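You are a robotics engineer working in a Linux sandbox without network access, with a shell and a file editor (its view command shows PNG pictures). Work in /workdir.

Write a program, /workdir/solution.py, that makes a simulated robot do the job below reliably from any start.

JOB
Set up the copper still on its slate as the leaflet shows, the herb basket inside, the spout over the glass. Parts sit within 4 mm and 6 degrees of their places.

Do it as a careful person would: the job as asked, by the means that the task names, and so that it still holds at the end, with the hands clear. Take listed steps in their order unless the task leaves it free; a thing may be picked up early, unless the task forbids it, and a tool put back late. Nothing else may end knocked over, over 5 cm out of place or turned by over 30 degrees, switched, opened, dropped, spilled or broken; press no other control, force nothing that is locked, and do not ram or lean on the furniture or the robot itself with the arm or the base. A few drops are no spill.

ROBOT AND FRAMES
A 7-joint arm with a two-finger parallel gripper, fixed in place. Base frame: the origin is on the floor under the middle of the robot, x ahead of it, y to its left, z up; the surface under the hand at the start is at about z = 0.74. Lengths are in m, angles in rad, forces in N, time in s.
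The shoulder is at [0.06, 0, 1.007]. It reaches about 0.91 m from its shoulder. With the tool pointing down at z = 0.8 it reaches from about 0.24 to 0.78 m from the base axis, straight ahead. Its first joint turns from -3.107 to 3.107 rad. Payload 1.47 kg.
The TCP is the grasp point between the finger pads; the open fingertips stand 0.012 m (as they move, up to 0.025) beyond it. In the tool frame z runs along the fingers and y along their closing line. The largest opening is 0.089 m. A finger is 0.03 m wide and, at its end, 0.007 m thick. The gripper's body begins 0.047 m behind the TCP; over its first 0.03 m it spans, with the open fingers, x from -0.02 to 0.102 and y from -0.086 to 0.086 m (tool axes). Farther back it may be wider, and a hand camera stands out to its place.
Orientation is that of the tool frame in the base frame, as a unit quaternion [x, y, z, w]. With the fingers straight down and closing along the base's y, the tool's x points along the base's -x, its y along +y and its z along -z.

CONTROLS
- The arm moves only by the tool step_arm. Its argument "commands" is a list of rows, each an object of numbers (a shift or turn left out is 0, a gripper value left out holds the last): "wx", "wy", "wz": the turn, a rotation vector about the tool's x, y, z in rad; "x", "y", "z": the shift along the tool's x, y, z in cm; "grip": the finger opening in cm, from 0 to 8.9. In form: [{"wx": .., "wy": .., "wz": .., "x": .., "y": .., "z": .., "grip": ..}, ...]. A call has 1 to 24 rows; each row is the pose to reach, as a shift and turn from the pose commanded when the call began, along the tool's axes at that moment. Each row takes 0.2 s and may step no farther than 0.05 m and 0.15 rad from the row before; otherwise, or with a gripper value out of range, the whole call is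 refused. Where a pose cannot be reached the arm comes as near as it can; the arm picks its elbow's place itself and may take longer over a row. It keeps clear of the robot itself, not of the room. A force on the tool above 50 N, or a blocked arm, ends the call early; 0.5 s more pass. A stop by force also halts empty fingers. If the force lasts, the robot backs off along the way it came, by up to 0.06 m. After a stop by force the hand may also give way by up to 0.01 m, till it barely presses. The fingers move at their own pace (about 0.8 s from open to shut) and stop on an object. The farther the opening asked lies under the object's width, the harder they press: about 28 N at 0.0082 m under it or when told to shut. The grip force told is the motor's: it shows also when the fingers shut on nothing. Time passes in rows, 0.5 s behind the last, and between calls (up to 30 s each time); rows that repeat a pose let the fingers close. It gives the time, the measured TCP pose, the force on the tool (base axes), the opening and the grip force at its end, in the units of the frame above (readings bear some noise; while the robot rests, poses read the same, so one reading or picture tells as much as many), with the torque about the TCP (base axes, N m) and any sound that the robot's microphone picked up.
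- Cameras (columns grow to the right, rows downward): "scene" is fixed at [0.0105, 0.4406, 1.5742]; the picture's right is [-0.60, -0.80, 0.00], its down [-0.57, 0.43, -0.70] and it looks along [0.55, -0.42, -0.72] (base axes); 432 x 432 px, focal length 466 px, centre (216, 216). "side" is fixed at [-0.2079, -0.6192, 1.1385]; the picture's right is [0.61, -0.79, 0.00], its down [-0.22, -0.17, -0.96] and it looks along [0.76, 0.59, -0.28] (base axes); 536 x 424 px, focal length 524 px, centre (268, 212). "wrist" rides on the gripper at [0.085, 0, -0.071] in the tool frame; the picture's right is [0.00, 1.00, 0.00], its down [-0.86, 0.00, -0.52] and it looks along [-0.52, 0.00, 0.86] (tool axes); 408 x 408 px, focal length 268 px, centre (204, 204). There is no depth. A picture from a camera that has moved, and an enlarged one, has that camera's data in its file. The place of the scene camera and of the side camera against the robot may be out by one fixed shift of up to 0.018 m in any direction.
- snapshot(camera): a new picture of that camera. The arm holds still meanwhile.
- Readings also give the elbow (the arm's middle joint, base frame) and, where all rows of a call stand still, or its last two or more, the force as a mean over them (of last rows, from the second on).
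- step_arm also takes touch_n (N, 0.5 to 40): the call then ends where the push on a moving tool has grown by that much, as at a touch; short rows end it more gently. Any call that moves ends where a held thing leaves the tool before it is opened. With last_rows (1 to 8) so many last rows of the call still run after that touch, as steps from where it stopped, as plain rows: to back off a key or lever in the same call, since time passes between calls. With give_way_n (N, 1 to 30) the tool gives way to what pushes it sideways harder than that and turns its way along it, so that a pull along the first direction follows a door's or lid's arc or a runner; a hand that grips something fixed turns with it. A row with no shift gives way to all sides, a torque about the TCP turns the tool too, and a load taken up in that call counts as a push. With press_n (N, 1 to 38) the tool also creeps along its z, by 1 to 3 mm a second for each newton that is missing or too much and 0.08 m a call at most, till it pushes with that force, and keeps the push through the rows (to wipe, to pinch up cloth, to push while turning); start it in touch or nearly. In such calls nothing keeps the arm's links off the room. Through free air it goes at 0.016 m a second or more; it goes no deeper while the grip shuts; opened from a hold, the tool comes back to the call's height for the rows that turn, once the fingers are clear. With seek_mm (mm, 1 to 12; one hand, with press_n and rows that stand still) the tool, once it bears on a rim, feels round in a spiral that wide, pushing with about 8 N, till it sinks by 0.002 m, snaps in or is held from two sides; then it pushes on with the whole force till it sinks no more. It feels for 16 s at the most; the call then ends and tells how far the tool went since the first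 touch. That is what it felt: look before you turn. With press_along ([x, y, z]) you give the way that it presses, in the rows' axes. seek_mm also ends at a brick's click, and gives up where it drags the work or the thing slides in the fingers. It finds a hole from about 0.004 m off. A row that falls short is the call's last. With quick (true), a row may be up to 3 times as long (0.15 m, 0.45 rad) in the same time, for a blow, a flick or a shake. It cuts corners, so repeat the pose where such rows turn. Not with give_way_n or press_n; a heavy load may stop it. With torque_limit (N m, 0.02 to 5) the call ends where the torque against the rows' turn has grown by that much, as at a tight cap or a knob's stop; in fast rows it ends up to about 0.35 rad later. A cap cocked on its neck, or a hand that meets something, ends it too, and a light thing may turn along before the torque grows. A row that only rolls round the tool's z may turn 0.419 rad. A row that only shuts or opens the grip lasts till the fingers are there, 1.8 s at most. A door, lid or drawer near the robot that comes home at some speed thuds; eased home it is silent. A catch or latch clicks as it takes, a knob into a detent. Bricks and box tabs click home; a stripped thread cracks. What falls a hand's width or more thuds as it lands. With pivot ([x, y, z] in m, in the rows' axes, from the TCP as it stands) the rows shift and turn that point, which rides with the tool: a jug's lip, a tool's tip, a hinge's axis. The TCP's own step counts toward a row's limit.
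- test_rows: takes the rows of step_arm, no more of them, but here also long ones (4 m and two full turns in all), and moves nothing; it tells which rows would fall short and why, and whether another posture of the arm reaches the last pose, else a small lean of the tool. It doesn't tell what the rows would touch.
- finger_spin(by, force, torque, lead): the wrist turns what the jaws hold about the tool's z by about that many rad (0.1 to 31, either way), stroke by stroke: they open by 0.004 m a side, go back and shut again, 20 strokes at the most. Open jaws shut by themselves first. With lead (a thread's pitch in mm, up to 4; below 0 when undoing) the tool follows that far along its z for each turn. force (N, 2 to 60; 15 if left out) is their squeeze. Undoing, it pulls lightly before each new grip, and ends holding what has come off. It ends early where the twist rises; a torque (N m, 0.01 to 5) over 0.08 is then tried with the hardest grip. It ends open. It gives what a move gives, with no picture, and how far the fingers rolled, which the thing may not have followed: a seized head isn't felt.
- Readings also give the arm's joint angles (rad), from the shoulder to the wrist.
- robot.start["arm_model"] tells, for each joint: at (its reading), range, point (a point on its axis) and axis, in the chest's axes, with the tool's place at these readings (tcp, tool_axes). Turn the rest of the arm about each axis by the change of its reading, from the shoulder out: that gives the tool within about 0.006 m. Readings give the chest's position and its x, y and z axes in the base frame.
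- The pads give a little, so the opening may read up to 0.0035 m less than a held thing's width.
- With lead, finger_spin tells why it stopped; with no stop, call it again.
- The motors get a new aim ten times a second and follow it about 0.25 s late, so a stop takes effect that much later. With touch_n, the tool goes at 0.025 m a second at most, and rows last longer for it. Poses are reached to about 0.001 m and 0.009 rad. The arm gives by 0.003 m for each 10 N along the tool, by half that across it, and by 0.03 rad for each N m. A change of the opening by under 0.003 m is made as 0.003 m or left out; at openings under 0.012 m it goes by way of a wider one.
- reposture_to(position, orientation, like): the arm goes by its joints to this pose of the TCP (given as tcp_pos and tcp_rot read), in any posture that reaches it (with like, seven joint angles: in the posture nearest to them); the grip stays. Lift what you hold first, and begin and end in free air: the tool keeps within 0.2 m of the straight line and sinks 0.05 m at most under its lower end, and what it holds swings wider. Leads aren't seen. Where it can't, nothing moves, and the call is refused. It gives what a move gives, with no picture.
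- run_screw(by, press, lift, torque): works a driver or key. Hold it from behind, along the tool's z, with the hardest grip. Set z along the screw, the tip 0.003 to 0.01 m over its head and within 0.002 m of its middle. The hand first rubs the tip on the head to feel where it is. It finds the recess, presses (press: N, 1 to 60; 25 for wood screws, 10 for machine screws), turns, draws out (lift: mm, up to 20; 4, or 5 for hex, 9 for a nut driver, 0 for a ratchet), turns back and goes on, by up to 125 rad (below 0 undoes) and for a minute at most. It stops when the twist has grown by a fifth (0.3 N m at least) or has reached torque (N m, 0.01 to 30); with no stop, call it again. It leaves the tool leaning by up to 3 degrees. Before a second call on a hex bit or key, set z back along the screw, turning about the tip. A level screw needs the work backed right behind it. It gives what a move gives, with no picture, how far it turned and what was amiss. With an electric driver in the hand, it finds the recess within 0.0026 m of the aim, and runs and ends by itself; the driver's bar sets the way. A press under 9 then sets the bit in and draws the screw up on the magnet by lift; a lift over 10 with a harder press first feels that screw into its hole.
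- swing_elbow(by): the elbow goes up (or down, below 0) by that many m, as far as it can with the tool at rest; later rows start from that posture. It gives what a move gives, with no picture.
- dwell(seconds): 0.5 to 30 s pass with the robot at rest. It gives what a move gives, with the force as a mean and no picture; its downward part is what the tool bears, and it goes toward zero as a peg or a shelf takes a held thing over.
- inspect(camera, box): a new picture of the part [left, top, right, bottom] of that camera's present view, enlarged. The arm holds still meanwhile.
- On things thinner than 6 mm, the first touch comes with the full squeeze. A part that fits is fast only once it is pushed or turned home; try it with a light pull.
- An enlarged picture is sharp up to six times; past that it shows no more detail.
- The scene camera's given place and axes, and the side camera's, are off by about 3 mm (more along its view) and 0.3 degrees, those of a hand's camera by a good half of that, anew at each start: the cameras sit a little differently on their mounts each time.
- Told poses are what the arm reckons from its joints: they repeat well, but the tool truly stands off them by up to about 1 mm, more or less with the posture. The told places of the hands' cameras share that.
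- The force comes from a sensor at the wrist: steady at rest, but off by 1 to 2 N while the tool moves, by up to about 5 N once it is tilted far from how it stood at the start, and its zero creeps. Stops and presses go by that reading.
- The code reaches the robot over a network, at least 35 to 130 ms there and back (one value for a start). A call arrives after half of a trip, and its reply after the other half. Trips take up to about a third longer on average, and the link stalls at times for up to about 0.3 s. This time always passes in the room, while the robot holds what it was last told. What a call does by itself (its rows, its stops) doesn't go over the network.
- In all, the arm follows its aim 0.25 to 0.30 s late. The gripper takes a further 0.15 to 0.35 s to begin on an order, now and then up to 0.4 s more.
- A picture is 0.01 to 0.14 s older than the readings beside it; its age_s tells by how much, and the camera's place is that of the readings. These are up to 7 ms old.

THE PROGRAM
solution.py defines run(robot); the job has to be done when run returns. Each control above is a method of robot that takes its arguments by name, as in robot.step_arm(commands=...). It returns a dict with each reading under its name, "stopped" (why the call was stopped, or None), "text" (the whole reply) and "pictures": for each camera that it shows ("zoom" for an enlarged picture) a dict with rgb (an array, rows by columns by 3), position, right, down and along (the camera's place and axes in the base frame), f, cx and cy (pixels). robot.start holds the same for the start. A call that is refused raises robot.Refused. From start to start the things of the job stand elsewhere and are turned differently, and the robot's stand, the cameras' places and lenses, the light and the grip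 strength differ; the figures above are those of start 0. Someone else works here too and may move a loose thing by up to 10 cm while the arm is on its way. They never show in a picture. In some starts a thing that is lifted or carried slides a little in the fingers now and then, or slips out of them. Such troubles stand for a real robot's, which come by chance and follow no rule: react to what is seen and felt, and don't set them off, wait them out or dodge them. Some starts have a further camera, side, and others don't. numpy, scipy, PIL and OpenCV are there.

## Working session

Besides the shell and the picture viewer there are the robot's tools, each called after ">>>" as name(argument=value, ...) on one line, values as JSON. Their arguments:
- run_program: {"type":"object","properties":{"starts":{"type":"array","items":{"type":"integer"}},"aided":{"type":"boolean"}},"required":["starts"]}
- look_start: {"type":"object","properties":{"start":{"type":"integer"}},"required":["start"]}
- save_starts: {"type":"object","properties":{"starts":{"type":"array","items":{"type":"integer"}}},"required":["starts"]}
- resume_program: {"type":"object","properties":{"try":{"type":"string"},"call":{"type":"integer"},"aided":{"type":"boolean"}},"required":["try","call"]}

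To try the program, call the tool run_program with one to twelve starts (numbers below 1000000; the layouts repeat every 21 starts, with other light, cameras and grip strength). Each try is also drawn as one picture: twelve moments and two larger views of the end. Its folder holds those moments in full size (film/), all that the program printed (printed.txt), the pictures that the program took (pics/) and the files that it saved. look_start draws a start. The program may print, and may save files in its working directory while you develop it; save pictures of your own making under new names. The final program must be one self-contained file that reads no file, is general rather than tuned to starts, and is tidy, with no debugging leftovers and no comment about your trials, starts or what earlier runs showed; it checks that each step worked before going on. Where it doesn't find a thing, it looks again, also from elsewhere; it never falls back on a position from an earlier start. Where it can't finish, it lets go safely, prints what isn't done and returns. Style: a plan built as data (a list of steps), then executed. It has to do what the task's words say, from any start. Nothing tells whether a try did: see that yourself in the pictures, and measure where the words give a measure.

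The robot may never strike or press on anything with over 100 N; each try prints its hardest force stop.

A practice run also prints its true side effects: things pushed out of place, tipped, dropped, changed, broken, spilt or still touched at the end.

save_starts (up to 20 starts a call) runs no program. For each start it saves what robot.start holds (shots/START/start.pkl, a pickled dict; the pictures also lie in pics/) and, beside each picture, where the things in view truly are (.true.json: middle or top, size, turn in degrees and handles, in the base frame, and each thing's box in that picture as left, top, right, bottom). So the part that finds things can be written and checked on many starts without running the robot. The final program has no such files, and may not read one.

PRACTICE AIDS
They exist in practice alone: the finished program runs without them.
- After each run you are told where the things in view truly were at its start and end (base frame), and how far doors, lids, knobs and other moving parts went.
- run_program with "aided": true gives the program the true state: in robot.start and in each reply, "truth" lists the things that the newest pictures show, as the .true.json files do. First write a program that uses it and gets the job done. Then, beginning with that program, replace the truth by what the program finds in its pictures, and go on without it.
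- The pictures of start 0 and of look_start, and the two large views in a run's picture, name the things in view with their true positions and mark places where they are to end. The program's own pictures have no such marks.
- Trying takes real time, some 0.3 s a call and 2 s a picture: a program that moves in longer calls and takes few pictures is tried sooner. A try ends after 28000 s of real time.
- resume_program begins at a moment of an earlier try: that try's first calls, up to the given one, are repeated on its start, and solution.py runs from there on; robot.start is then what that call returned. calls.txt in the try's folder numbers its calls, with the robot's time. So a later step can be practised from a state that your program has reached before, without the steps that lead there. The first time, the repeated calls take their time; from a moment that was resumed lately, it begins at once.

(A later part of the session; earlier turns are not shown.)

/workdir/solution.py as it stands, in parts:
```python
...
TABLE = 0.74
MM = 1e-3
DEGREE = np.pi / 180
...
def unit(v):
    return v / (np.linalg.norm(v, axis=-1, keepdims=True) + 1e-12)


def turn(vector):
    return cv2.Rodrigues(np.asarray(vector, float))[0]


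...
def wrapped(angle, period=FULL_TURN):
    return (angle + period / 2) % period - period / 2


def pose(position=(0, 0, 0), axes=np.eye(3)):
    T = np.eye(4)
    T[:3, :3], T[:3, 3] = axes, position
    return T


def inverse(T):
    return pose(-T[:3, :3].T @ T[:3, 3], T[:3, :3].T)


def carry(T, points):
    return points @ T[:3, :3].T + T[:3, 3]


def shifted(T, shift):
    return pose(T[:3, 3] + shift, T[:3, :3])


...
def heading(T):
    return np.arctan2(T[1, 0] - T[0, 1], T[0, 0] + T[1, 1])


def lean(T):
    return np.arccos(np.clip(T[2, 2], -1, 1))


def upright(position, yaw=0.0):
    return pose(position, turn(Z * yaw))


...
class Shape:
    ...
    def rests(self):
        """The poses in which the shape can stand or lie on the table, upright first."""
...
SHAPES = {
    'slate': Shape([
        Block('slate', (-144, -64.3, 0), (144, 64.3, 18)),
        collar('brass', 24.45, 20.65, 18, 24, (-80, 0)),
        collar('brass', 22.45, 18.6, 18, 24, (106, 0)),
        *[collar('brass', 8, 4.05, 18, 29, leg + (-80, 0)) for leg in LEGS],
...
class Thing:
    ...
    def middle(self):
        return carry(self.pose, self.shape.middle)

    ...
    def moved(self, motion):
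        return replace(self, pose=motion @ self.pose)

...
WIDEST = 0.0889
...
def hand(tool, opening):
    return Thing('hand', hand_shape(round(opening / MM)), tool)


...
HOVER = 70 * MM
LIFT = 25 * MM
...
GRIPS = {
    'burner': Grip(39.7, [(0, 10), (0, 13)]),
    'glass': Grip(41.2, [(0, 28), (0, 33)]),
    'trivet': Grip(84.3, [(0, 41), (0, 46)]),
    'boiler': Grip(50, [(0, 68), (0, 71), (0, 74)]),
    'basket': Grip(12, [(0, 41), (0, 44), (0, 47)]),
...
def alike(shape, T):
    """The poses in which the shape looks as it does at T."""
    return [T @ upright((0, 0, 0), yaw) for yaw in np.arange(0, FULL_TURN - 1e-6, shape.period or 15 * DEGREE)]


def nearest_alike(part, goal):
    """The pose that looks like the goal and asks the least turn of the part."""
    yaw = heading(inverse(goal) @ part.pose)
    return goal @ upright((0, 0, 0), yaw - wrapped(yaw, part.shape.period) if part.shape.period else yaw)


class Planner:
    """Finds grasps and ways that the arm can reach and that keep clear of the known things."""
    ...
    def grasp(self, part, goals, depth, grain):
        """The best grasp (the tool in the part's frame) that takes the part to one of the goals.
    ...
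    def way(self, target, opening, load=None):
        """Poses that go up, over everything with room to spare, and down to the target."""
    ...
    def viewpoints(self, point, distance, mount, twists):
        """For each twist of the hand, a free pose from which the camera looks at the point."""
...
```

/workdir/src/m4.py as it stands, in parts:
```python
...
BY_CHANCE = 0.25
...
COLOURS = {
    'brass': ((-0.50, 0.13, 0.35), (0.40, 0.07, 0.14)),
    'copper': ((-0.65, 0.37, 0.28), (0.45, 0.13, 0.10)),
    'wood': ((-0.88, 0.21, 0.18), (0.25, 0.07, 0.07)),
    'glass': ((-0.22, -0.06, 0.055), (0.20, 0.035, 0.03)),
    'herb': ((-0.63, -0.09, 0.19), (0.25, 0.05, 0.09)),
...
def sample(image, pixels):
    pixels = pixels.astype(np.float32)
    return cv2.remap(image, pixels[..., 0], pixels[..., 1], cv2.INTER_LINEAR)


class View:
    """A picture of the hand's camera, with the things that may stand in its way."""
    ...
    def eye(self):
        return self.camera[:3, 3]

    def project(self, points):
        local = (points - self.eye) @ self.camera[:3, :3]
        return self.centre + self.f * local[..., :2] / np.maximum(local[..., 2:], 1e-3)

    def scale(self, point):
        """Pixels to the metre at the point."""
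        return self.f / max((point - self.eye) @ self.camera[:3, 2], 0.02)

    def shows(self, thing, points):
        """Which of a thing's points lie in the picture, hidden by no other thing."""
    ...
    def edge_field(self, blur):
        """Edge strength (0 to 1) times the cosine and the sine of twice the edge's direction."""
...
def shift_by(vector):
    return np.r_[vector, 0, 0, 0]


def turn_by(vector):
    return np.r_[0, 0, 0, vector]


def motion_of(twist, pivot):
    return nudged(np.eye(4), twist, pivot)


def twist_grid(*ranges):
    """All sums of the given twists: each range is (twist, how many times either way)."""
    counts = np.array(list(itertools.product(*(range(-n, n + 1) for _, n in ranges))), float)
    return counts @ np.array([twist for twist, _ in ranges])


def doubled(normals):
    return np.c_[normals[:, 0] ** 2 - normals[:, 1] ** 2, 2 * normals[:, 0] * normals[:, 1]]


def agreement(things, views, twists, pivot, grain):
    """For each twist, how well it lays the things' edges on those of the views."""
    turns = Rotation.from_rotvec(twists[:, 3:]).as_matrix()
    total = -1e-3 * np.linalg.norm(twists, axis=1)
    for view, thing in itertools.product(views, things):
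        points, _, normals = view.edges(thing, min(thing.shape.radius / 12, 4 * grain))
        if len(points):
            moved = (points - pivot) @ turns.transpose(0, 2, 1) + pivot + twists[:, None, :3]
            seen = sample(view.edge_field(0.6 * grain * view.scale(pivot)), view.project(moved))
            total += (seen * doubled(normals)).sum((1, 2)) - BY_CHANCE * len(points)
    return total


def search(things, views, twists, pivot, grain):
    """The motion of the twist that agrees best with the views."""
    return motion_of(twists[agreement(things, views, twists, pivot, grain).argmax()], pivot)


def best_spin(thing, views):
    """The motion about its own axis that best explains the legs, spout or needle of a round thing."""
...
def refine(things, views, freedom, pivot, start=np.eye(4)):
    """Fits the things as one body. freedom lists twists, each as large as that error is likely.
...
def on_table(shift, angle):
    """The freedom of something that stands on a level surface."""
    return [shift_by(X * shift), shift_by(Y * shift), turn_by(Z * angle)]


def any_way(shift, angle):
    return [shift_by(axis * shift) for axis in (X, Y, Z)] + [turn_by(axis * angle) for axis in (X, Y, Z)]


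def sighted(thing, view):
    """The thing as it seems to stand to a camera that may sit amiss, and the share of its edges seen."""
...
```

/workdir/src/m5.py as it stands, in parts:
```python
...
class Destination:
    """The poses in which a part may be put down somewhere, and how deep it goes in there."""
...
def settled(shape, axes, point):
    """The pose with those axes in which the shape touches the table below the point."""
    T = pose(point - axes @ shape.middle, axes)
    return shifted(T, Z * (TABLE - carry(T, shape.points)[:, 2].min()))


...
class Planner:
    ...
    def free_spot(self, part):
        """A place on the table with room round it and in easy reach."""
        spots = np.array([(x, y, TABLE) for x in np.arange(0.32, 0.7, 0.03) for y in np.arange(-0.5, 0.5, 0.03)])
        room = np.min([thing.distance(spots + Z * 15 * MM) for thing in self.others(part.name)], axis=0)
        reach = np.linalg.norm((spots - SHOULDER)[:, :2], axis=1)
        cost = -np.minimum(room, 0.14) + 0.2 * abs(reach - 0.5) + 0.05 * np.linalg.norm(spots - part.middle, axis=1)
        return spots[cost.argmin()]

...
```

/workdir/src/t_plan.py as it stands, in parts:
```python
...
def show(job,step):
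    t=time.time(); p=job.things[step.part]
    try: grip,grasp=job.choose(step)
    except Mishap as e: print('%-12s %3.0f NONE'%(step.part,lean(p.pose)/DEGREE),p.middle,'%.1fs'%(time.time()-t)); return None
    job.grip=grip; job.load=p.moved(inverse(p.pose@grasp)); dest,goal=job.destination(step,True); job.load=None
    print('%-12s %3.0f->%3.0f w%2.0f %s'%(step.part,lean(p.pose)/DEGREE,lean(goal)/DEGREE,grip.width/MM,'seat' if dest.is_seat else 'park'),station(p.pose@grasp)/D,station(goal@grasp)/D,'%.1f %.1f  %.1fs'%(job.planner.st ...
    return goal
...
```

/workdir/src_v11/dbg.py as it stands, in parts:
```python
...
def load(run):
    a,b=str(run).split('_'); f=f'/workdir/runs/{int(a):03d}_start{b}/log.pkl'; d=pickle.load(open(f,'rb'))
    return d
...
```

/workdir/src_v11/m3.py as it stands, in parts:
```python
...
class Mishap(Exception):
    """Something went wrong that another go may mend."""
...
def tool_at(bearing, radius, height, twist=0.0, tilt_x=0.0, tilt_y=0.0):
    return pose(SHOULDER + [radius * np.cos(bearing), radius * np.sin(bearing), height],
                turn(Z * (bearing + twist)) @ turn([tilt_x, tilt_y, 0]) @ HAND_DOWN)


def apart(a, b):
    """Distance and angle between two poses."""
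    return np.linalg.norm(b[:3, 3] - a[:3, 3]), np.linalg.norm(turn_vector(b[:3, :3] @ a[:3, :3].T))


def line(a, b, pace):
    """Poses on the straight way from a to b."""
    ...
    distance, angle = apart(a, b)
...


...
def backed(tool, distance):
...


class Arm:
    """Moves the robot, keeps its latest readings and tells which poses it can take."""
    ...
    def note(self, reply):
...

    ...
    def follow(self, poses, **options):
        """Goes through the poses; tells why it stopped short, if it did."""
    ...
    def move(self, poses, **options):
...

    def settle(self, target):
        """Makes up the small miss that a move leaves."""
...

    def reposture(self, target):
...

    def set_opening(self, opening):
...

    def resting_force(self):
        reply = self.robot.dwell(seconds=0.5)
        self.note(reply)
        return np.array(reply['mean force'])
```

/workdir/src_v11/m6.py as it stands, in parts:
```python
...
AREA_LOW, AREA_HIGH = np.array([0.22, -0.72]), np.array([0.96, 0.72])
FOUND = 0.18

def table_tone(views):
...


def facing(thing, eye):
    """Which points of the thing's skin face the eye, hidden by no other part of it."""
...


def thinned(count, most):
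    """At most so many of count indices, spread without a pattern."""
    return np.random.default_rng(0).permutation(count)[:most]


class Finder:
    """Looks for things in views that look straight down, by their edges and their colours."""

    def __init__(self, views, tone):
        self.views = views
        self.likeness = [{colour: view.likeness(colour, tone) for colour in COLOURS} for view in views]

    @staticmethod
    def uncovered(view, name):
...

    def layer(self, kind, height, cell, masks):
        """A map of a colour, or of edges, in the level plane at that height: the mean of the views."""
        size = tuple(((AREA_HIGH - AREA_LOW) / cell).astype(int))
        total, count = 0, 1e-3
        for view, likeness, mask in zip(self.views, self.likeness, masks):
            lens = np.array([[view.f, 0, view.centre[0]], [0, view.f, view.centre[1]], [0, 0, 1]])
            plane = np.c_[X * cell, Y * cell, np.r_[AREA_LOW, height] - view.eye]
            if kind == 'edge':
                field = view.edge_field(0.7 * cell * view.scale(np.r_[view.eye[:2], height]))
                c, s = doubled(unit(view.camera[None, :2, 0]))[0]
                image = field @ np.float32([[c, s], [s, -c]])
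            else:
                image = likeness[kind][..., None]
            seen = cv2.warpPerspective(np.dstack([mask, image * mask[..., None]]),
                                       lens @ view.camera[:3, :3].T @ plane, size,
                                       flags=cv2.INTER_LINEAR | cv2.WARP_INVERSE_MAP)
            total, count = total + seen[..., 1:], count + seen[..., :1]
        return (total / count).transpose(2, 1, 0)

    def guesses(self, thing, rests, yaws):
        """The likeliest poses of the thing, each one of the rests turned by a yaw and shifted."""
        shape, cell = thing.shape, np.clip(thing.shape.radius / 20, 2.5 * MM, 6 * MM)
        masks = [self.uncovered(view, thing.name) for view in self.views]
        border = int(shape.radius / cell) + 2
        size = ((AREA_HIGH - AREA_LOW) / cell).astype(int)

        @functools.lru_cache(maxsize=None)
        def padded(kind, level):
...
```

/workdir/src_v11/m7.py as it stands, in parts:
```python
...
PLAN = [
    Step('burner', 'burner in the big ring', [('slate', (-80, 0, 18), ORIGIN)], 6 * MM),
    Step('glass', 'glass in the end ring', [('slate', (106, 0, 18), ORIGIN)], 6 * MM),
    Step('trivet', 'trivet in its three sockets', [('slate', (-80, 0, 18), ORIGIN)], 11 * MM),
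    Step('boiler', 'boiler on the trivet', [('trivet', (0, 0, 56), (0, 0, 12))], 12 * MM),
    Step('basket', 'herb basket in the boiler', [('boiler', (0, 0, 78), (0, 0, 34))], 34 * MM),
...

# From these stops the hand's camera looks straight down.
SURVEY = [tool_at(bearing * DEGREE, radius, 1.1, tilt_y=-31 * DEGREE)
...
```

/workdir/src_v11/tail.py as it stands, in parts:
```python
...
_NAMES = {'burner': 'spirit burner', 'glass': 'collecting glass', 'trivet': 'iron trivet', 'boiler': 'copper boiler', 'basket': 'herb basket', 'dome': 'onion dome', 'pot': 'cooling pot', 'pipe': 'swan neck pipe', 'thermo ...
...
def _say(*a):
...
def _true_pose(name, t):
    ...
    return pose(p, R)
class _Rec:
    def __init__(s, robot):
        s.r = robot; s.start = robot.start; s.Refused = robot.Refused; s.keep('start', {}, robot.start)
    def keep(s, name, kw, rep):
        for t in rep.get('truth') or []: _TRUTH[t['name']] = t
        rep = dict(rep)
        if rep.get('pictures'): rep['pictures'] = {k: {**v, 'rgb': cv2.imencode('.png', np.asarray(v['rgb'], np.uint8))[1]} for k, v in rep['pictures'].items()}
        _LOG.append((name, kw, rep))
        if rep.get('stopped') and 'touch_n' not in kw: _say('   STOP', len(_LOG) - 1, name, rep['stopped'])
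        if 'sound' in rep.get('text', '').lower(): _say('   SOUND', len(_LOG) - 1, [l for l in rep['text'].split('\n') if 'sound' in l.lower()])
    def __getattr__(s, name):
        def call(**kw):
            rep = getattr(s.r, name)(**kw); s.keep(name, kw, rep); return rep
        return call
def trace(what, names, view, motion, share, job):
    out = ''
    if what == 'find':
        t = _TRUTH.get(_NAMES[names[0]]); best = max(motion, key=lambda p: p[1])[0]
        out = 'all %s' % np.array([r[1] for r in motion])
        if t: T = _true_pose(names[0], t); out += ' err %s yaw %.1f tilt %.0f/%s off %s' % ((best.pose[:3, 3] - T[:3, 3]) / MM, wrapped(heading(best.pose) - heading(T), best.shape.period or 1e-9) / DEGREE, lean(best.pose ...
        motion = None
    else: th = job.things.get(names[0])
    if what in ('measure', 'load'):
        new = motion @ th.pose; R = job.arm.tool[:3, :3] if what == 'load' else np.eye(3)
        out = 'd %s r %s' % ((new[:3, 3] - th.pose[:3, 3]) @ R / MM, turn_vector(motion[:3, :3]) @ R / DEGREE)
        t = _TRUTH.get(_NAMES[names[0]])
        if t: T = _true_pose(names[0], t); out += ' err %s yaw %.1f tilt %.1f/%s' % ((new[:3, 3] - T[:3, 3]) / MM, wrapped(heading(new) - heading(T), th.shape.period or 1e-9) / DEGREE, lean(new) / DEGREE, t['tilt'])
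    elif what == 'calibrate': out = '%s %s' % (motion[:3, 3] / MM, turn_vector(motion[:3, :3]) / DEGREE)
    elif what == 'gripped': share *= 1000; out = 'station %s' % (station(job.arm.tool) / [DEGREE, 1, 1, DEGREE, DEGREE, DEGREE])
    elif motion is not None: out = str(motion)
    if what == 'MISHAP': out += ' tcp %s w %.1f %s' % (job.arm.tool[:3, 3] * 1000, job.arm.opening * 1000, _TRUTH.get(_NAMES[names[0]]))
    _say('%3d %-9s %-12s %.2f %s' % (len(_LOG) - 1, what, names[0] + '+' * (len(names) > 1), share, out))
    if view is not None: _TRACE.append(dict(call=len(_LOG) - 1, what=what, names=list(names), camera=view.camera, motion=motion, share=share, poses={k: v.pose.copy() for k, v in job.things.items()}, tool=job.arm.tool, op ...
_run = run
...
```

```bash
cd /workdir/src; cat > ed.py <<'E'
def sub(f,a,b,c=1):
    s=open(f).read(); assert a in s,(f,a); open(f,'w').write(s.replace(a,b,c))
def cut(f,a,b,new):
    s=open(f).read(); i=s.index(a); j=s.index(b,i) if b else len(s); open(f,'w').write(s[:i]+new+s[j:])
E
python - <<'E'
from ed import *
cut('m6.py','class Finder:','    def layer(','''def peaks(score, cell, count, spacing):
    """The highest points of a map of the table, each as its score and place."""
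    score, reach = score.copy(), int(spacing / cell) + 1
    for _ in range(count):
        i, j = np.unravel_index(score.argmax(), score.shape)
        yield score[i, j], np.r_[AREA_LOW + np.array([i, j]) * cell, 0]
        score[max(i - reach, 0):i + reach, max(j - reach, 0):j + reach] = -np.inf


def distinct(things, count):
    """The first so many of the things that do not lie alike."""
    kept = []
    for thing in things:
        if len(kept) < count and all(
                np.dot(apart(thing.pose, other.pose), [1, thing.shape.radius]) > 0.5 * thing.shape.radius
                for other in kept):
            kept.append(thing)
    return kept


class Finder:
    """Looks for things in several views at once, by their edges and their colours."""

    def __init__(self, views, tone):
        self.views = views
        self.likeness = [{colour: view.likeness(colour, tone) for colour in COLOURS} for view in views]
        for view, likeness in zip(views, self.likeness):
            # Steel is as grey as the table, but richer in edges.
            edges = np.linalg.norm(view.edge_field(0), axis=-1)
            likeness['detail'] = likeness['steel'] * cv2.GaussianBlur(edges, (0, 0), 2) ** 2

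    @staticmethod
    def uncovered(view, bare=None):
        """1 where the picture shows no known thing, or only one of the bare colour; else 0."""
        mask = np.ones(view.rgb.shape[:2], np.float32)
        for thing in view.screens:
            for solid in thing.shape.solids:
                points = carry(thing.pose, np.concatenate([p for p, _ in solid.skin(thing.shape.radius / 8)]))
                points = points[(points - view.eye) @ view.camera[:3, 2] > 0.02]
                if len(points) and solid.colour != bare:
                    cv2.fillConvexPoly(mask, cv2.convexHull(view.project(points).astype(np.int32)), 0)
        return cv2.erode(mask, np.ones((3, 3)))

''')
cut('m6.py','    def guesses(',None,'''    def guesses(self, name):
        """The thing standing upright in its likeliest poses, if the views look straight down."""
        shape = SHAPES[name]
        cell = np.clip(shape.radius / 20, 2.5 * MM, 6 * MM)
        masks = [self.uncovered(view) for view in self.views]
        border, size = int(shape.radius / cell) + 2, ((AREA_HIGH - AREA_LOW) / cell).astype(int)

        @functools.lru_cache(maxsize=None)
        def padded(kind, level):
            layer = self.layer(kind, TABLE + level * 2 * cell, cell, masks)
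            return np.pad(layer, ((0, 0), (border, border), (border, border)))

        def at(kind, point):
            i, j = np.round(point[:2] / cell).astype(int) + border
            return padded(kind, round((point[2] - TABLE) / (2 * cell)))[:, i:i + size[0], j:j + size[1]]

        thing = Thing(name, shape, settled(shape, np.eye(3), np.zeros(3)))
        edges, directions = shape.edges(shape.middle + Z, shape.radius / 15)
        level = thinned((abs(directions[:, 2]) < 0.9) & (edges[:, 2] < 0.14), 100)
        skin = thinned(facing(thing, thing.middle + Z) & (shape.points[:, 2] < 0.14), 60)
        yaws = np.arange(0, shape.period or 1e-9, max(8 * MM / shape.radius, 2 * DEGREE))
        if name == 'leaflet':
            yaws = yaws[abs(wrapped(yaws + 90 * DEGREE)) < 45 * DEGREE]  # it faces the robot
        found = []
        for yaw in yaws:
            T = upright((0, 0, 0), yaw) @ thing.pose
            normals = doubled(unit(np.cross(Z, directions[level] @ T[:3, :3].T)[:, :2])).astype(np.float32)
            edge = sum(np.tensordot(n, at('edge', p), 1) for p, n in zip(carry(T, edges[level]), normals))
            colour = sum(at(c, p)[0] for p, c in zip(carry(T, shape.points[skin]), shape.colours[skin]))
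            found += [(score, Thing(name, shape, shifted(T, place)))
                      for score, place in peaks(edge * colour, cell, 3, shape.radius)]
        return distinct(ranked(found), 5)

    def rating(self, thing):
        """How well the thing's edges and colours agree with the views."""
        edges, colours = [np.zeros(20)], [np.zeros(20)]
        for view, likeness in zip(self.views, self.likeness):
            _, pixels, normals = view.edges(thing, thing.shape.radius / 15)
            if len(pixels):
                edges.append((sample(view.edge_field(0), pixels[None])[0] * doubled(normals)).sum(1))
            shown = facing(thing, view.eye)
            shown[shown] = view.shows(thing, thing.points[shown])
            for colour in set(thing.shape.colours[shown]):
                pixels = view.project(thing.points[shown & (thing.shape.colours == colour)])
                colours.append(sample(likeness[colour], pixels[None])[0])
        return np.concatenate(edges).mean() * np.concatenate(colours).mean()

    def slid_home(self, thing):
        """The thing moved on its level to where it fits the views."""
        views = [view for view in self.views if view.shows(thing, thing.points[::20]).mean() > 0.2]
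        twists = twist_grid((shift_by(X * 1.5 * MM), 5), (shift_by(Y * 1.5 * MM), 5),
                            (turn_by(Z * 2 * MM / thing.shape.radius), 0 if thing.shape.round else 5))
        thing = thing.moved(search([thing], views, twists, thing.middle, 2 * MM))
        thing = thing.moved(best_spin(thing, views))
        return thing.moved(refine([thing], views, on_table(3 * MM, 3 * DEGREE), thing.middle)[0])

    def best(self, things):
        """The one of the things that rates best, if it rates as found; else None."""
        rated = [(self.rating(thing), thing) for thing in things]
        trace('find', [things[0].name], None, rated, max(score for score, _ in rated), None)
        return next(iter(ranked([pair for pair in rated if pair[0] > FOUND])), None)

    def stray_colours(self):
        """For each part, a map of where its colour shows on the table or slate, apart from known things."""
        masks = [self.uncovered(view, bare='slate') for view in self.views]
        kinds = {name: SHAPES[name].solids[0].colour.replace('steel', 'detail') for name in GRIPS}
        maps = {kind: cv2.GaussianBlur(self.layer(kind, TABLE + 15 * MM, COARSE_CELL, masks)[0], (0, 0), 3.5)
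                for kind in set(kinds.values())}
        return {name: maps[kind] for name, kind in kinds.items()}

    def turned_home(self, thing):
        """The thing moved and turned any way to where it fits the views."""
        for grain in np.array([3, 3, 1.5, 0.8]) * np.clip(thing.shape.radius / 40, MM, 1.7 * MM):
            twists = twist_grid(*((twist, 1) for twist in any_way(grain, 1.5 * grain / thing.shape.radius)))
            for _ in range(4):
                step = twists[agreement([thing], self.views, twists, thing.middle, grain).argmax()]
                thing = thing.moved(motion_of(step, thing.middle))
                if not step.any():
                    break
            thing = thing.moved(best_spin(thing, self.views) if grain < 2 * MM else np.eye(4))
        return thing.moved(refine([thing], self.views, any_way(2 * MM, 3 * DEGREE), thing.middle)[0])

    def fallen(self, name, point, tilts):
        """The thing in its likeliest poses near the point, from a search with each of the tilts."""
        shape, found = SHAPES[name], []
        grain = np.clip(shape.radius / 10, 3 * MM, 6 * MM)
        shifts = twist_grid((shift_by(X * grain), 7), (shift_by(Y * grain), 7), (shift_by(Z * 9 * MM), 1))
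        shifts += shift_by(Z * 9 * MM)
        for tilt in tilts:
            level = shape.round and not 0.05 < lean(tilt) < 3.1
            for yaw in [0] if level else np.arange(0, 360, 15) * DEGREE:
                thing = Thing(name, shape, settled(shape, turn(Z * yaw) @ tilt[:3, :3], point))
                scores = agreement([thing], self.views, shifts, thing.middle, grain, by_chance=0.1)
                found.append((scores.max(), thing.moved(pose(shifts[scores.argmax(), :3]))))
        return distinct(ranked(found), 8)
''')
cut('m6.py','def thinned(','def peaks(','''def thinned(chosen, most):
    """The indices of at most so many of the chosen, spread without a pattern."""
    return np.random.default_rng(0).permutation(np.flatnonzero(chosen))[:most]


def ranked(scored):
    """The items of pairs (score, item), the best first."""
    return [item for _, item in sorted(scored, key=lambda pair: -pair[0])]


''')
sub('m6.py','FOUND = 0.18','COARSE_CELL = 4 * MM\nFOUND = 0.18')
sub('m4.py','def agreement(things, views, twists, pivot, grain):','def agreement(things, views, twists, pivot, grain, by_chance=BY_CHANCE):')
sub('m4.py',"- BY_CHANCE * len(points)","- by_chance * len(points)")
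sub('m4.py','''            moved = (points - pivot) @ turns.transpose(0, 2, 1) + pivot + twists[:, None, :3]
''','''            moved = (points - pivot) @ turns.transpose(0, 2, 1) + (pivot + twists[:, None, :3])
''')
cut('m7.py','# From these stops',None,'''HOLDER_SEATS = {'pipe': (0, 0, 16 * MM), 'thermometer': (170 * MM, 0, 15 * MM)}

# From these stops the hand's camera looks straight down.
SURVEY = [tool_at(bearing * DEGREE, radius, 1.1, tilt_y=-31 * DEGREE)
          for radius, bearings in ((0.55, (-50, -30, -10, 10, 30, 50)), (0.36, (55, 20, -20, -55)))
          for bearing in bearings]
SECOND_SURVEY = [shifted(stop, -0.04 * Z - 0.07 * X) for stop in SURVEY[:6]]
AT_REST = tool_at(0, 0.3, 1.12)
BIGGEST_FIRST = ['holder', 'pipe', 'boiler', 'pot', 'dome', 'trivet', 'basket', 'burner', 'glass', 'thermometer']
CONFIRMED = 0.45
GOES = 10


class Job:
    def __init__(self, robot):
        self.robot = robot
        self.arm = Arm(robot)
        self.things = {}
        self.planner = Planner(self.arm, self.things)
        self.built = ['slate']
        self.lost = set()
        self.grip = self.load = self.tone = self.clutter = None
        self.lens = lens = robot.start['pictures']['wrist']
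        axes = Rotation.from_matrix(np.c_[lens['right'], lens['down'], lens['along']]).as_matrix()
        self.mount = inverse(self.arm.tool) @ pose(lens['position'], axes)

    # ---- looking

    def look(self, points=None, margin=0.0):
        """A new view, enlarged round the points if any are given."""
        self.arm.rest()
        tool = self.arm.tool
        camera, screens = tool @ self.mount, [hand(tool, self.arm.opening), *self.things.values()]
        if points is None:
            return View(self.robot.snapshot(camera='wrist')['pictures']['wrist'], camera, screens)
        whole = View(self.lens, camera, screens)
        pixels = whole.project(points)
        low, high = np.clip([pixels.min(0), pixels.max(0)], 0, whole.size)
        side = (high - low).max() + 2 * margin * whole.scale(points.mean(0))
        side = int(np.clip(side, whole.size.min() / 6, whole.size.min()))
        left, top = np.clip((low + high - side) / 2, 0, whole.size - side).astype(int).tolist()
        reply = self.robot.inspect(camera='wrist', box=[left, top, left + side, top + side])
        return View(reply['pictures']['zoom'], camera, screens)

    def views_from(self, stops, points=None, margin=0.0):
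        views = []
        for stop in stops:
            self.travel(stop, WIDEST)
            views.append(self.look(points, margin))
        return views

    def shift(self, names, motion):
        for name in names:
            self.things[name].pose = motion @ self.things[name].pose

    def measure(self, names, span):
        """Looks at things that stand together and refits them within the span; tells whether they showed."""
        things = [self.things[name] for name in names]
        view = self.look(np.concatenate([thing.points for thing in things]), span + 5 * MM)
        first, pivot, grain = things[0], things[0].middle, span / 8
        radius, standing = first.shape.radius, lean(first.pose) < 0.05
        turns = 0 if first.shape.round and standing else round(min(span, 0.2 * radius) / grain)
        twists = twist_grid((shift_by(X * grain), 8), (shift_by(Y * grain), 8), (turn_by(Z * grain / radius), turns))
        start = search(things, [view], twists, pivot, grain)
        start = best_spin(first.moved(start), [view]) @ start
        motion, share = refine(things, [view], on_table(3 * MM, 3 * DEGREE), pivot, start)
        trace('measure', names, view, motion, share, self)
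        if share > CONFIRMED:
            self.shift(names, motion)
        return share > CONFIRMED

    def spot(self, name, views):
        """Finds a standing thing in views from above, or else in further ones."""
        for stops in ([], SECOND_SURVEY):
            views += self.views_from(stops)
            finder = Finder(views, self.tone)
            thing = finder.best([finder.slid_home(guess) for guess in self.usual(name) + finder.guesses(name)])
            if thing:
                self.things[name] = thing
                for view in views:
                    view.screens.append(thing)
                return
        raise Mishap(f'the {name} is nowhere to be seen')

    def usual(self, name):
        """The part in its place on the holder, if it has one."""
        if name not in HOLDER_SEATS:
            return []
        return [Thing(name, SHAPES[name], self.things['holder'].pose @ pose(HOLDER_SEATS[name]))]

    def calibrate(self):
        """Measures the slate from all sides, and with it how the camera sits on the hand."""
        slate, sightings = self.things['slate'], []
        stops = self.planner.viewpoints(slate.middle, 0.3, self.mount, (-110, -40, 40, 110))
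        for view in self.views_from(stops, slate.points, 10 * MM):
            seen, share = sighted(slate, view)
            trace('measure', ['slate'], view, seen.pose @ inverse(slate.pose), share, self)
            if share > CONFIRMED:
                sightings.append((view, seen))
        if len(sightings) < 2:
            raise Mishap('the slate does not show clearly')
        slate.pose, error = calibrate(slate, sightings)
        self.mount = self.mount @ error
        trace('calibrate', ['slate'], view, error, 0, self)
        return error

    def survey(self):
        """Finds all that stands on the table."""
        self.arm.set_opening(WIDEST)
        self.arm.move(line(self.arm.tool, shifted(self.arm.tool, Z * (1.1 - self.arm.tool[2, 3])), 30 * MM))
        self.arm.reposture(SURVEY[0])
        views = self.views_from(SURVEY)
        self.tone = table_tone(views)
        self.spot('slate', views)
        self.spot('leaflet', views)
        error = self.calibrate()
        for view in views:
            view.camera = view.camera @ error
        for name in BIGGEST_FIRST:
            self.spot(name, views)
        self.clutter = Finder(views, self.tone).stray_colours()

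    def study(self, name, point, hints):
        """Looks closely at a place; gives the part if it is there, however it lies."""
        shape = SHAPES[name]
        stops = self.planner.viewpoints(point, 0.24, self.mount, (-120, 0, 120))
        finder = Finder(self.views_from(stops, point[None], shape.radius + 25 * MM), self.tone)
        trace('study', [name], None, (finder.views, point, hints), 0, self)
        leanings = [pose(axes=turn(X * tilt * DEGREE) @ turn(Z * roll * DEGREE))
                    for tilt in range(20, 180, 20) for roll in ([0] if shape.round else range(0, 360, 45))]
        near = [hint for hint in hints if np.linalg.norm(hint.middle - point) < 30 * MM]
        for tilts in (shape.rests(), leanings):
            thing = finder.best([finder.turned_home(guess) for guess in near + finder.fallen(name, point, tilts)])
            if thing and refine([thing], finder.views, any_way(MM, DEGREE), thing.middle)[1] > CONFIRMED:
                if lean(thing.pose) < 3 * DEGREE:
                    thing.pose = shifted(upright(thing.middle, heading(thing.pose)) @ pose(-shape.middle), 0)
                return thing
        return None

    def seek(self, step):
        """Looks for a part that is not where it was thought to be: close by, then everywhere."""
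        name, last = step.part, self.things.pop(step.part)
        hints = self.usual(name) + [replace(last, pose=self.goal(step))]
        stops = ranked([(-np.linalg.norm(stop[:3, 3] - last.middle), stop) for stop in SURVEY])
        cells = np.moveaxis(np.indices(self.clutter[name].shape), 0, -1) * COARSE_CELL + AREA_LOW
        nearness = 1 / (1 + (np.linalg.norm(cells - last.middle[:2], axis=-1) / 0.25) ** 2)
        views = []
        try:
            for more in (stops[:4], stops[4:]):
                views += self.views_from(more)
                finder = Finder(views, self.tone)
                new = finder.stray_colours()[name] - cv2.dilate(self.clutter[name], np.ones((3, 3)))
                places = [(score, place + Z * (TABLE + 20 * MM))
                          for score, place in peaks(new * nearness, COARSE_CELL, 2, 40 * MM)]
                places += [(1, hint.middle) for hint in hints if finder.rating(finder.slid_home(hint)) > FOUND]
                trace('seek', [name], None, (views, places, self.clutter[name]), 0, self)
                for point in ranked(places):
                    thing = self.study(name, point, hints)
                    if thing:
                        last = thing
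                        self.lost.discard(name)
                        return
            raise Mishap(f'the {name} is nowhere to be seen')
        finally:
            self.things[name] = last

    # ---- handling

    def travel(self, target, opening=None):
        if self.load:
            self.arm.move(self.planner.way(target, self.arm.opening, self.load))
            self.things[self.load.name].pose = self.arm.tool @ self.load.pose
        else:
            self.arm.move(self.planner.way(target, max(opening, self.arm.opening)))
            if abs(opening - self.arm.opening) > 2 * MM:
                self.arm.set_opening(opening)

    def goal(self, step):
        """The part's pose on its seat, from where its bearers stand now."""
        seats = np.array([carry(self.things[name].pose, np.array(at) * MM) for name, at, _ in step.joints])
        own = np.mean([point for _, _, point in step.joints], axis=0) * MM
        span = seats[-1] - seats[0]
        yaw = np.arctan2(span[1], span[0]) if len(seats) > 1 else heading(self.things['slate'].pose)
        return upright(seats.mean(0) - turn(Z * yaw) @ own, yaw)

    def destinations(self, step, seat=True):
        """Where the part may be brought, the best first: its seat, upright aside, or less tipped than now."""
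        part = self.things[step.part]
        shape, spot, tipped = part.shape, self.planner.free_spot(part), lean(part.pose)
        yaws = [turn(Z * yaw * DEGREE) for yaw in range(0, 360, 20)]
        if seat and (tipped < 0.4 or step.part in HOLDER_SEATS):
            yield Destination(alike(shape, self.goal(step)), step.depth, True)
        for home in self.usual(step.part):
            yield Destination(alike(shape, home.pose), 18 * MM)
        if step.part not in HOLDER_SEATS:
            yield Destination([settled(shape, yaw, spot) for yaw in yaws])
        for tilt, drop in itertools.product((70 * DEGREE, 85 * DEGREE), (0, 12 * MM)):
            if tilt < tipped - 0.3:
                yield Destination([shifted(settled(shape, yaw @ turn(X * tilt) @ roll, spot), Z * drop)
                                   for yaw in yaws[::2] for roll in yaws])
        for drop in (0, 12 * MM):
            yield Destination([shifted(settled(shape, yaw @ part.pose[:3, :3], spot), Z * drop) for yaw in yaws])

    def choose(self, step):
        """The grip and grasp that get the part farthest."""
        for destination in self.destinations(step):
            for grain in (15, 5):
                choice = self.planner.grasp(self.things[step.part], destination, grain)
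                if choice:
                    return choice
        raise Mishap(f'there is no way to take the {step.part}')

    def destination(self, step, seat):
        """The best destination for the part as it lies in the fingers, and its pose there."""
        for destination in self.destinations(step, seat):
            goal, _ = self.planner.goal(self.load, self.grip, inverse(self.load.pose), destination, slack=MM)
            if goal is not None:
                return destination, goal
        raise Mishap(f'there is no place for the {step.part}')

    def pick(self, step):
        name, part = step.part, self.things[step.part]
        for _ in range(3):
            planned = part.pose
            self.grip, grasp = self.choose(step)
            self.travel(backed(planned @ grasp, HOVER), self.grip.opening)
            self.lost.add(name)
            if not self.measure([name], 12 * MM):
                raise Mishap(f'the {name} is not where it was')
            if np.dot(apart(planned, part.pose), [1, 0.05]) < 6 * MM:
                break
        grip, tool = self.grip, part.pose @ grasp
        try:
            self.arm.move(line(self.arm.tool, backed(tool, HOVER - 10 * MM), 10 * MM))
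            self.arm.move(line(self.arm.tool, tool, 5 * MM), touch_n=4)
            self.arm.settle(tool)
            if not self.measure([name], 3 * MM):
                raise Mishap(f'the {name} is not between the fingers')
            self.arm.set_opening(grip.width - 12 * MM)
            trace('gripped', [name], None, None, self.arm.opening, self)
            if abs(self.arm.opening - grip.width) > 3.5 * MM:
                raise Mishap(f'the fingers missed the {name}')
        except Mishap:
            self.arm.set_opening(grip.opening)
            self.arm.follow(line(self.arm.tool, backed(tool, HOVER), 10 * MM))
            raise
        self.load = part.moved(inverse(self.arm.tool))
        self.load.pose[1, 3] -= carry(self.load.pose, grip.low)[1]  # the fingers centre it
        self.arm.move(line(self.arm.tool, shifted(self.arm.tool, Z * LIFT), 8 * MM))

    def holding(self):
        return bool(self.load) and self.arm.opening > max(self.grip.width - 5 * MM, 2 * MM)

    def check_load(self):
        """Measures how the part lies in the fingers; gives the view, or None if it does not show."""
        name, grip = self.load.name, self.grip
        part = self.things[name]
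        view = self.look(self.load.moved(self.arm.tool).points, 12 * MM)
        part.pose = self.arm.tool @ self.load.pose
        if not self.holding():
            raise Mishap(f'the {name} slipped out')
        x, y, z = self.arm.tool[:3, :3].T
        pivot, axis = carry(part.pose, (grip.low + grip.high) / 2), part.pose[:3, :3] @ grip.axis
        freedom = [shift_by(x * 2 * MM), shift_by(z * 2 * MM), shift_by(y * 0.3 * MM), turn_by(y * 2 * DEGREE),
                   turn_by(axis * 2 * DEGREE), turn_by(np.cross(axis, y) * 0.3 * DEGREE)]
        twists = twist_grid((shift_by(x * MM), 7), (shift_by(z * 1.5 * MM), 7), (turn_by(y * 2 * DEGREE), 6))
        starts = np.eye(4), search([part], [view], twists, pivot, MM)
        motion, share = max((refine([part], [view], freedom, pivot, start) for start in starts),
                            key=lambda fit: fit[1])
        trace('load', [name], view, motion, share, self)
        if share < CONFIRMED:
            return None
        self.shift([name], motion)
        self.load = part.moved(inverse(self.arm.tool))
        return view

    def aim(self, goal, height=0.0):
        """The tool's pose that holds the load that high over the goal."""
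        return shifted(goal, Z * height) @ inverse(self.load.pose)

    def lower(self, home):
        """Lowers the load till it bears; tells whether the tool has got home."""
        short = np.inf
        while True:
            before, (x, y, z) = short, self.arm.tool[:3, 3]
            below = pose((x, y, home[2, 3] - 3 * MM), self.arm.tool[:3, :3])
            stopped = self.arm.follow(line(self.arm.tool, below, MM), touch_n=4)
            short = self.arm.tool[2, 3] - home[2, 3]
            trace('lowered', [self.load.name], None, stopped and stopped[:50], short / MM, self)
            if not self.holding():
                raise Mishap(f'the {self.load.name} slipped out')
            if short < 2 * MM or short > before - 0.7 * MM:
                return short < 2.5 * MM

    def release(self):
        """Opens the fingers and draws the hand back."""
        self.things[self.load.name].pose = self.arm.tool @ self.load.pose
        self.load = None
        self.arm.set_opening(self.grip.opening)
        self.arm.follow(line(self.arm.tool, backed(self.arm.tool, HOVER), 10 * MM))

    def seat(self, step, goal):
        """Puts the load on its seat; tells whether it went home."""
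        def sitting():
            return nearest_alike(self.load.moved(self.arm.tool), self.goal(step))

        self.travel(self.aim(goal, step.depth + LIFT))
        if not self.measure(self.built, 6 * MM):
            before = self.things.pop('slate').pose
            self.spot('slate', self.views_from(SURVEY[1:5]))
            self.shift(self.built[1:], self.things['slate'].pose @ inverse(before))
            raise Mishap('the slate was not where it had been')
        self.check_load()
        for _ in range(3):
            self.arm.move(line(self.arm.tool, self.aim(sitting(), step.depth + 4 * MM), 8 * MM))
            view = self.check_load()
            if not view:
                return False
            for name, at, _ in step.joints:
                bearer = self.things[name]
                motion, share = refine([bearer], [view], on_table(0.5 * MM, 0.1 * DEGREE), carry(bearer.pose, np.array(at) * MM))
                trace('measure', [name], view, motion, share, self)
                if share > CONFIRMED:
                    self.shift([name], motion)
            self.arm.settle(self.aim(sitting(), step.depth + 4 * MM))
            if self.lower(self.aim(sitting())):
                return True
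        self.arm.move(line(self.arm.tool, shifted(self.arm.tool, Z * (step.depth + 4 * MM)), 5 * MM))
        return False

    def put_aside(self, destination, goal):
        name = self.load.name
        self.travel(self.aim(goal, destination.depth + LIFT))
        self.check_load()
        self.arm.move(line(self.arm.tool, self.aim(goal, destination.depth + 8 * MM), 8 * MM))
        self.lower(self.aim(goal))
        self.release()
        if lean(goal) < 0.05:
            self.things[name].pose = goal
            self.lost.discard(name)

    def go(self, step):
        """One go at a step, from wherever the last one ended; tells whether the part now sits."""
        if not self.holding():
            self.load = None
            if step.part in self.lost:
                self.seek(step)
            self.pick(step)
        self.check_load()
        destination, goal = self.destination(step, seat=True)
        if destination.is_seat and self.seat(step, goal):
            self.release()
            part = self.things[step.part]
            part.pose = goal = nearest_alike(part, self.goal(step))
            return self.measure([step.part], 5 * MM) and np.dot(apart(goal, part.pose), [1, 0.03]) < 4 * MM
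        self.put_aside(*self.destination(step, seat=False))
        return False

    def do(self, step):
        for _ in range(GOES):
            try:
                if self.go(step):
                    self.built.append(step.part)
                    return
            except Mishap as mishap:
                trace('MISHAP', [step.part], None, mishap, 0, self)
                self.arm.rest()
        raise Mishap(f'the {step.part} would not go to its seat')


def run(robot):
    job = Job(robot)
    job.survey()
    for step in PLAN:
        job.do(step)
    job.travel(AT_REST, WIDEST)
    job.look()
''')
cut('m3.py','    def resting_force',None,'''    def rest(self):
        self.note(self.robot.dwell(seconds=0.5))
''')
cut('tail.py',"    if what == 'find':","    else: th =",'''    if what == 'find':
        t = _TRUTH.get(_NAMES[names[0]]); best = max(motion, key=lambda p: p[0])[1]
        out = 'all %s leans %s' % (np.array([r[0] for r in motion]), [round(lean(r[1].pose) / DEGREE) for r in motion])
        if t: out += ' err %s yaw %.1f tilt %.0f/%s' % ((carry(best.pose, _true_middle(names[0])) - t['centre']) / MM, wrapped(heading(best.pose) - t['yaw'] * DEGREE, best.shape.period or 1e-9) / DEGREE, lean(best.pose) / DEGREE, t['tilt'])
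        motion = None
    elif what in ('study', 'seek'):
        t = _TRUTH.get(_NAMES[names[0]]); views, a, b = motion; motion = None
        out = 'true %s %s ' % (np.array(t['centre']) / MM, t['tilt']) + (str(a / MM) if what == 'study' else ' '.join('%.2f %s' % (s, p[:2] / MM) for s, p in a))
        _TRACE.append(dict(call=len(_LOG) - 1, what=what, names=names, truth=t, tone=job.tone, point=a, more=[h.pose for h in b] if what == 'study' else b, views=[(v.call, v.camera, v.screens[0].pose, v.opening) for v in views], poses={k: v.pose.copy() for k, v in job.things.items()}))
''')
sub('tail.py','class _Rec:','''def _true_middle(name):
    s = SHAPES[name]; return np.r_[{'pot': (.018, 0), 'pipe': (.06, 0), 'holder': (.085, 0), 'trivet': (0, .0033), 'leaflet': s.middle[:2]}.get(name, (0, 0)), s.middle[2]]
_look = Job.look
def _look2(s, *a, **k):
    v = _look(s, *a, **k); v.call = len(_LOG) - 1; v.opening = s.arm.opening; return v
Job.look = _look2
class _Rec:''')
sub('tail.py',"T = _true_pose(names[0], t); out += ' err %s yaw %.1f tilt %.1f/%s' % ((new[:3, 3] - T[:3, 3]) / MM, wrapped(heading(new) - heading(T), th.shape.period or 1e-9) / DEGREE,","out += ' err %s yaw %.1f tilt %.1f/%s' % ((carry(new, _true_middle(names[0])) - t['centre']) / MM, wrapped(heading(new) - t['yaw'] * DEGREE, th.shape.period or 1e-9) / DEGREE,")
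sub('tail.py',"dict(call=len(_LOG) - 1, what=what, names=list(names), camera","dict(call=view.call, what=what, truth=_TRUTH.get(_NAMES[names[0]]), names=list(names), camera")
sub('tail.py',"    if what == 'MISHAP': out += ' tcp %s w %.1f %s' % (job.arm.tool[:3, 3] * 1000, job.arm.opening * 1000, _TRUTH.get(_NAMES[names[0]]))","    if what == 'MISHAP': t = _TRUTH.get(_NAMES[names[0]], {}); print(names[0], out[:60]); out += ' tcp %s w %.1f true %s %s' % (job.arm.tool[:3, 3] * 1000, job.arm.opening * 1000, t.get('centre'), t.get('tilt'))")
sub('tail.py',"        if 'sound' in rep.get('text', '').lower(): _say('   SOUND', len(_LOG) - 1, [l for l in rep['text'].split('\\n') if 'sound' in l.lower()])","        if rep.get('heard'): _say('   SOUND', len(_LOG) - 1, rep['heard'])")
E
cat >> build.py <<'E'
for a in sys.argv[1:]:
    if a.endswith('.py'): open('/workdir/solution.py','a').write(open(a).read())
E
python build.py; python t_plan.py 0 1; python t_lie.py 0 1
```

```text
1659 lines
start 0
burner         0->  0 w40 seat [ -3.88   0.62   0.78 -20.12   0.     0.  ] [ 9.27  0.5   0.79 20.73  0.    0.  ] 12.0 6.0  11.6s
glass          0->  0 w41 seat [3.08 0.59 0.79 2.92 0.   0.  ] [-12.21   0.5    0.81 -62.79   0.     0.  ] 23.3 13.9  1.6s
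trivet         0->  0 w84 seat [ 28.79   0.55   0.79 -27.79   0.     0.  ] [ 9.27  0.5   0.81 -9.27  0.    0.  ] 40.9 27.5  0.3s
boiler         0->  0 w50 seat [ 26.61   0.73   0.83   6.39   0.   -15.  ] [  9.33   0.5    0.9    5.67   0.   -15.  ] 50.0 50.0  0.7s
basket         0->  0 w12 seat [16.13  0.65  0.81 13.87  0.    0.  ] [9.27 0.5  0.91 5.73 0.   0.  ] 32.0 7.0  3.6s
dome           0->  0 w19 seat [-45.     0.56   0.82   6.     0.     0.  ] [9.27 0.5  0.95 5.73 0.   0.  ] 50.0 25.0  0.2s
pot            0->  0 w56 seat [   1.24    0.31    0.82 -143.24    0.      0.  ] [ -4.67   0.49   0.88 -40.33   0.     0.  ] 50.0 39.1  0.7s
pipe           0->  0 w10 seat [-16.68   0.68   0.85 -70.32   0.     0.  ] [  2.51   0.49   0.98 -92.51   0.     0.  ] 35.1 36.7  0.3s
thermometer    0->  0 w30 seat [-35.87   0.66   0.79  76.87   0.     0.  ] [  9.27   0.5    1.01 -84.27   0.     0.  ] 21.0 9.2  2.5s
start 1
burner         0->  0 w40 seat [-25.64   0.36   0.78  -7.36   0.     0.  ] [ 3.5   0.49  0.79 26.5   0.    0.  ] 12.0 6.0  13.1s
glass          0 NONE [ 0.83 -0.3   0.76] 57.7s
trivet         0->  0 w84 seat [21.8   0.49  0.79 13.2   0.    0.  ] [ 3.5   0.49  0.81 56.5   0.    0.  ] 40.9 29.9  0.4s
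boiler         0->  0 w50 seat [15.08  0.64  0.83  4.92  0.    0.  ] [ 3.5   0.49  0.89 -3.5   0.    0.  ] 50.0 50.0  0.2s
basket         0->  0 w12 seat [ 32.95   0.72   0.81  -0.95  -0.   -15.  ] [  3.47   0.5    0.91  -3.47   0.   -15.  ] 40.7 7.5  3.2s
dome           0->  0 w19 seat [-40.2    0.83   0.83  -0.8   -0.   -45.  ] [  3.54   0.49   0.95  -3.54   0.   -45.  ] 50.0 24.3  2.3s
pot            0->  0 w56 seat [ -8.39   0.65   0.82 -86.61   0.     0.  ] [-10.41   0.5    0.88 -64.59   0.     0.  ] 28.0 45.9  0.4s
pipe           0->  0 w10 seat [-27.61   0.66   0.85 -69.39   0.     0.  ] [ -3.33   0.49   0.98 -86.67   0.     0.  ] 35.1 36.7  0.2s
thermometer    0->  0 w30 seat [-44.17   0.59   0.79 -75.83   0.     0.  ] [ 3.5   0.49  1.01 71.5   0.    0.  ] 21.0 9.2  2.3s
burner       136-> 70 w40 park [ -3.88   0.63   0.79  33.92   7.47 -39.79] [49.2   0.52  0.77  0.8   0.   26.8 ] 3.7 3.2  53.1s
burner        90->  0 w40 park [ -2.46   0.61   0.77 126.52  -0.    25.  ] [ 49.85   0.48   0.78 -27.     0.   -65.  ] 4.7 13.1  13.6s
burner       180-> 70 w40 park [-3.5   0.62  0.79 91.31 -0.   45.  ] [ 52.42   0.47   0.77 -62.42  -0.   -65.  ] 11.1 4.4  286.6s
glass         87->  0 w41 park [  4.26   0.62   0.78  14.   -15.05   9.77] [ 50.49   0.48   0.79 -45.49   0.   -76.51] 3.5 14.4  6.8s
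Still running in the background as job /tmp/bash_jobs.1000/55c9b8116f86 (pid 2854).
```

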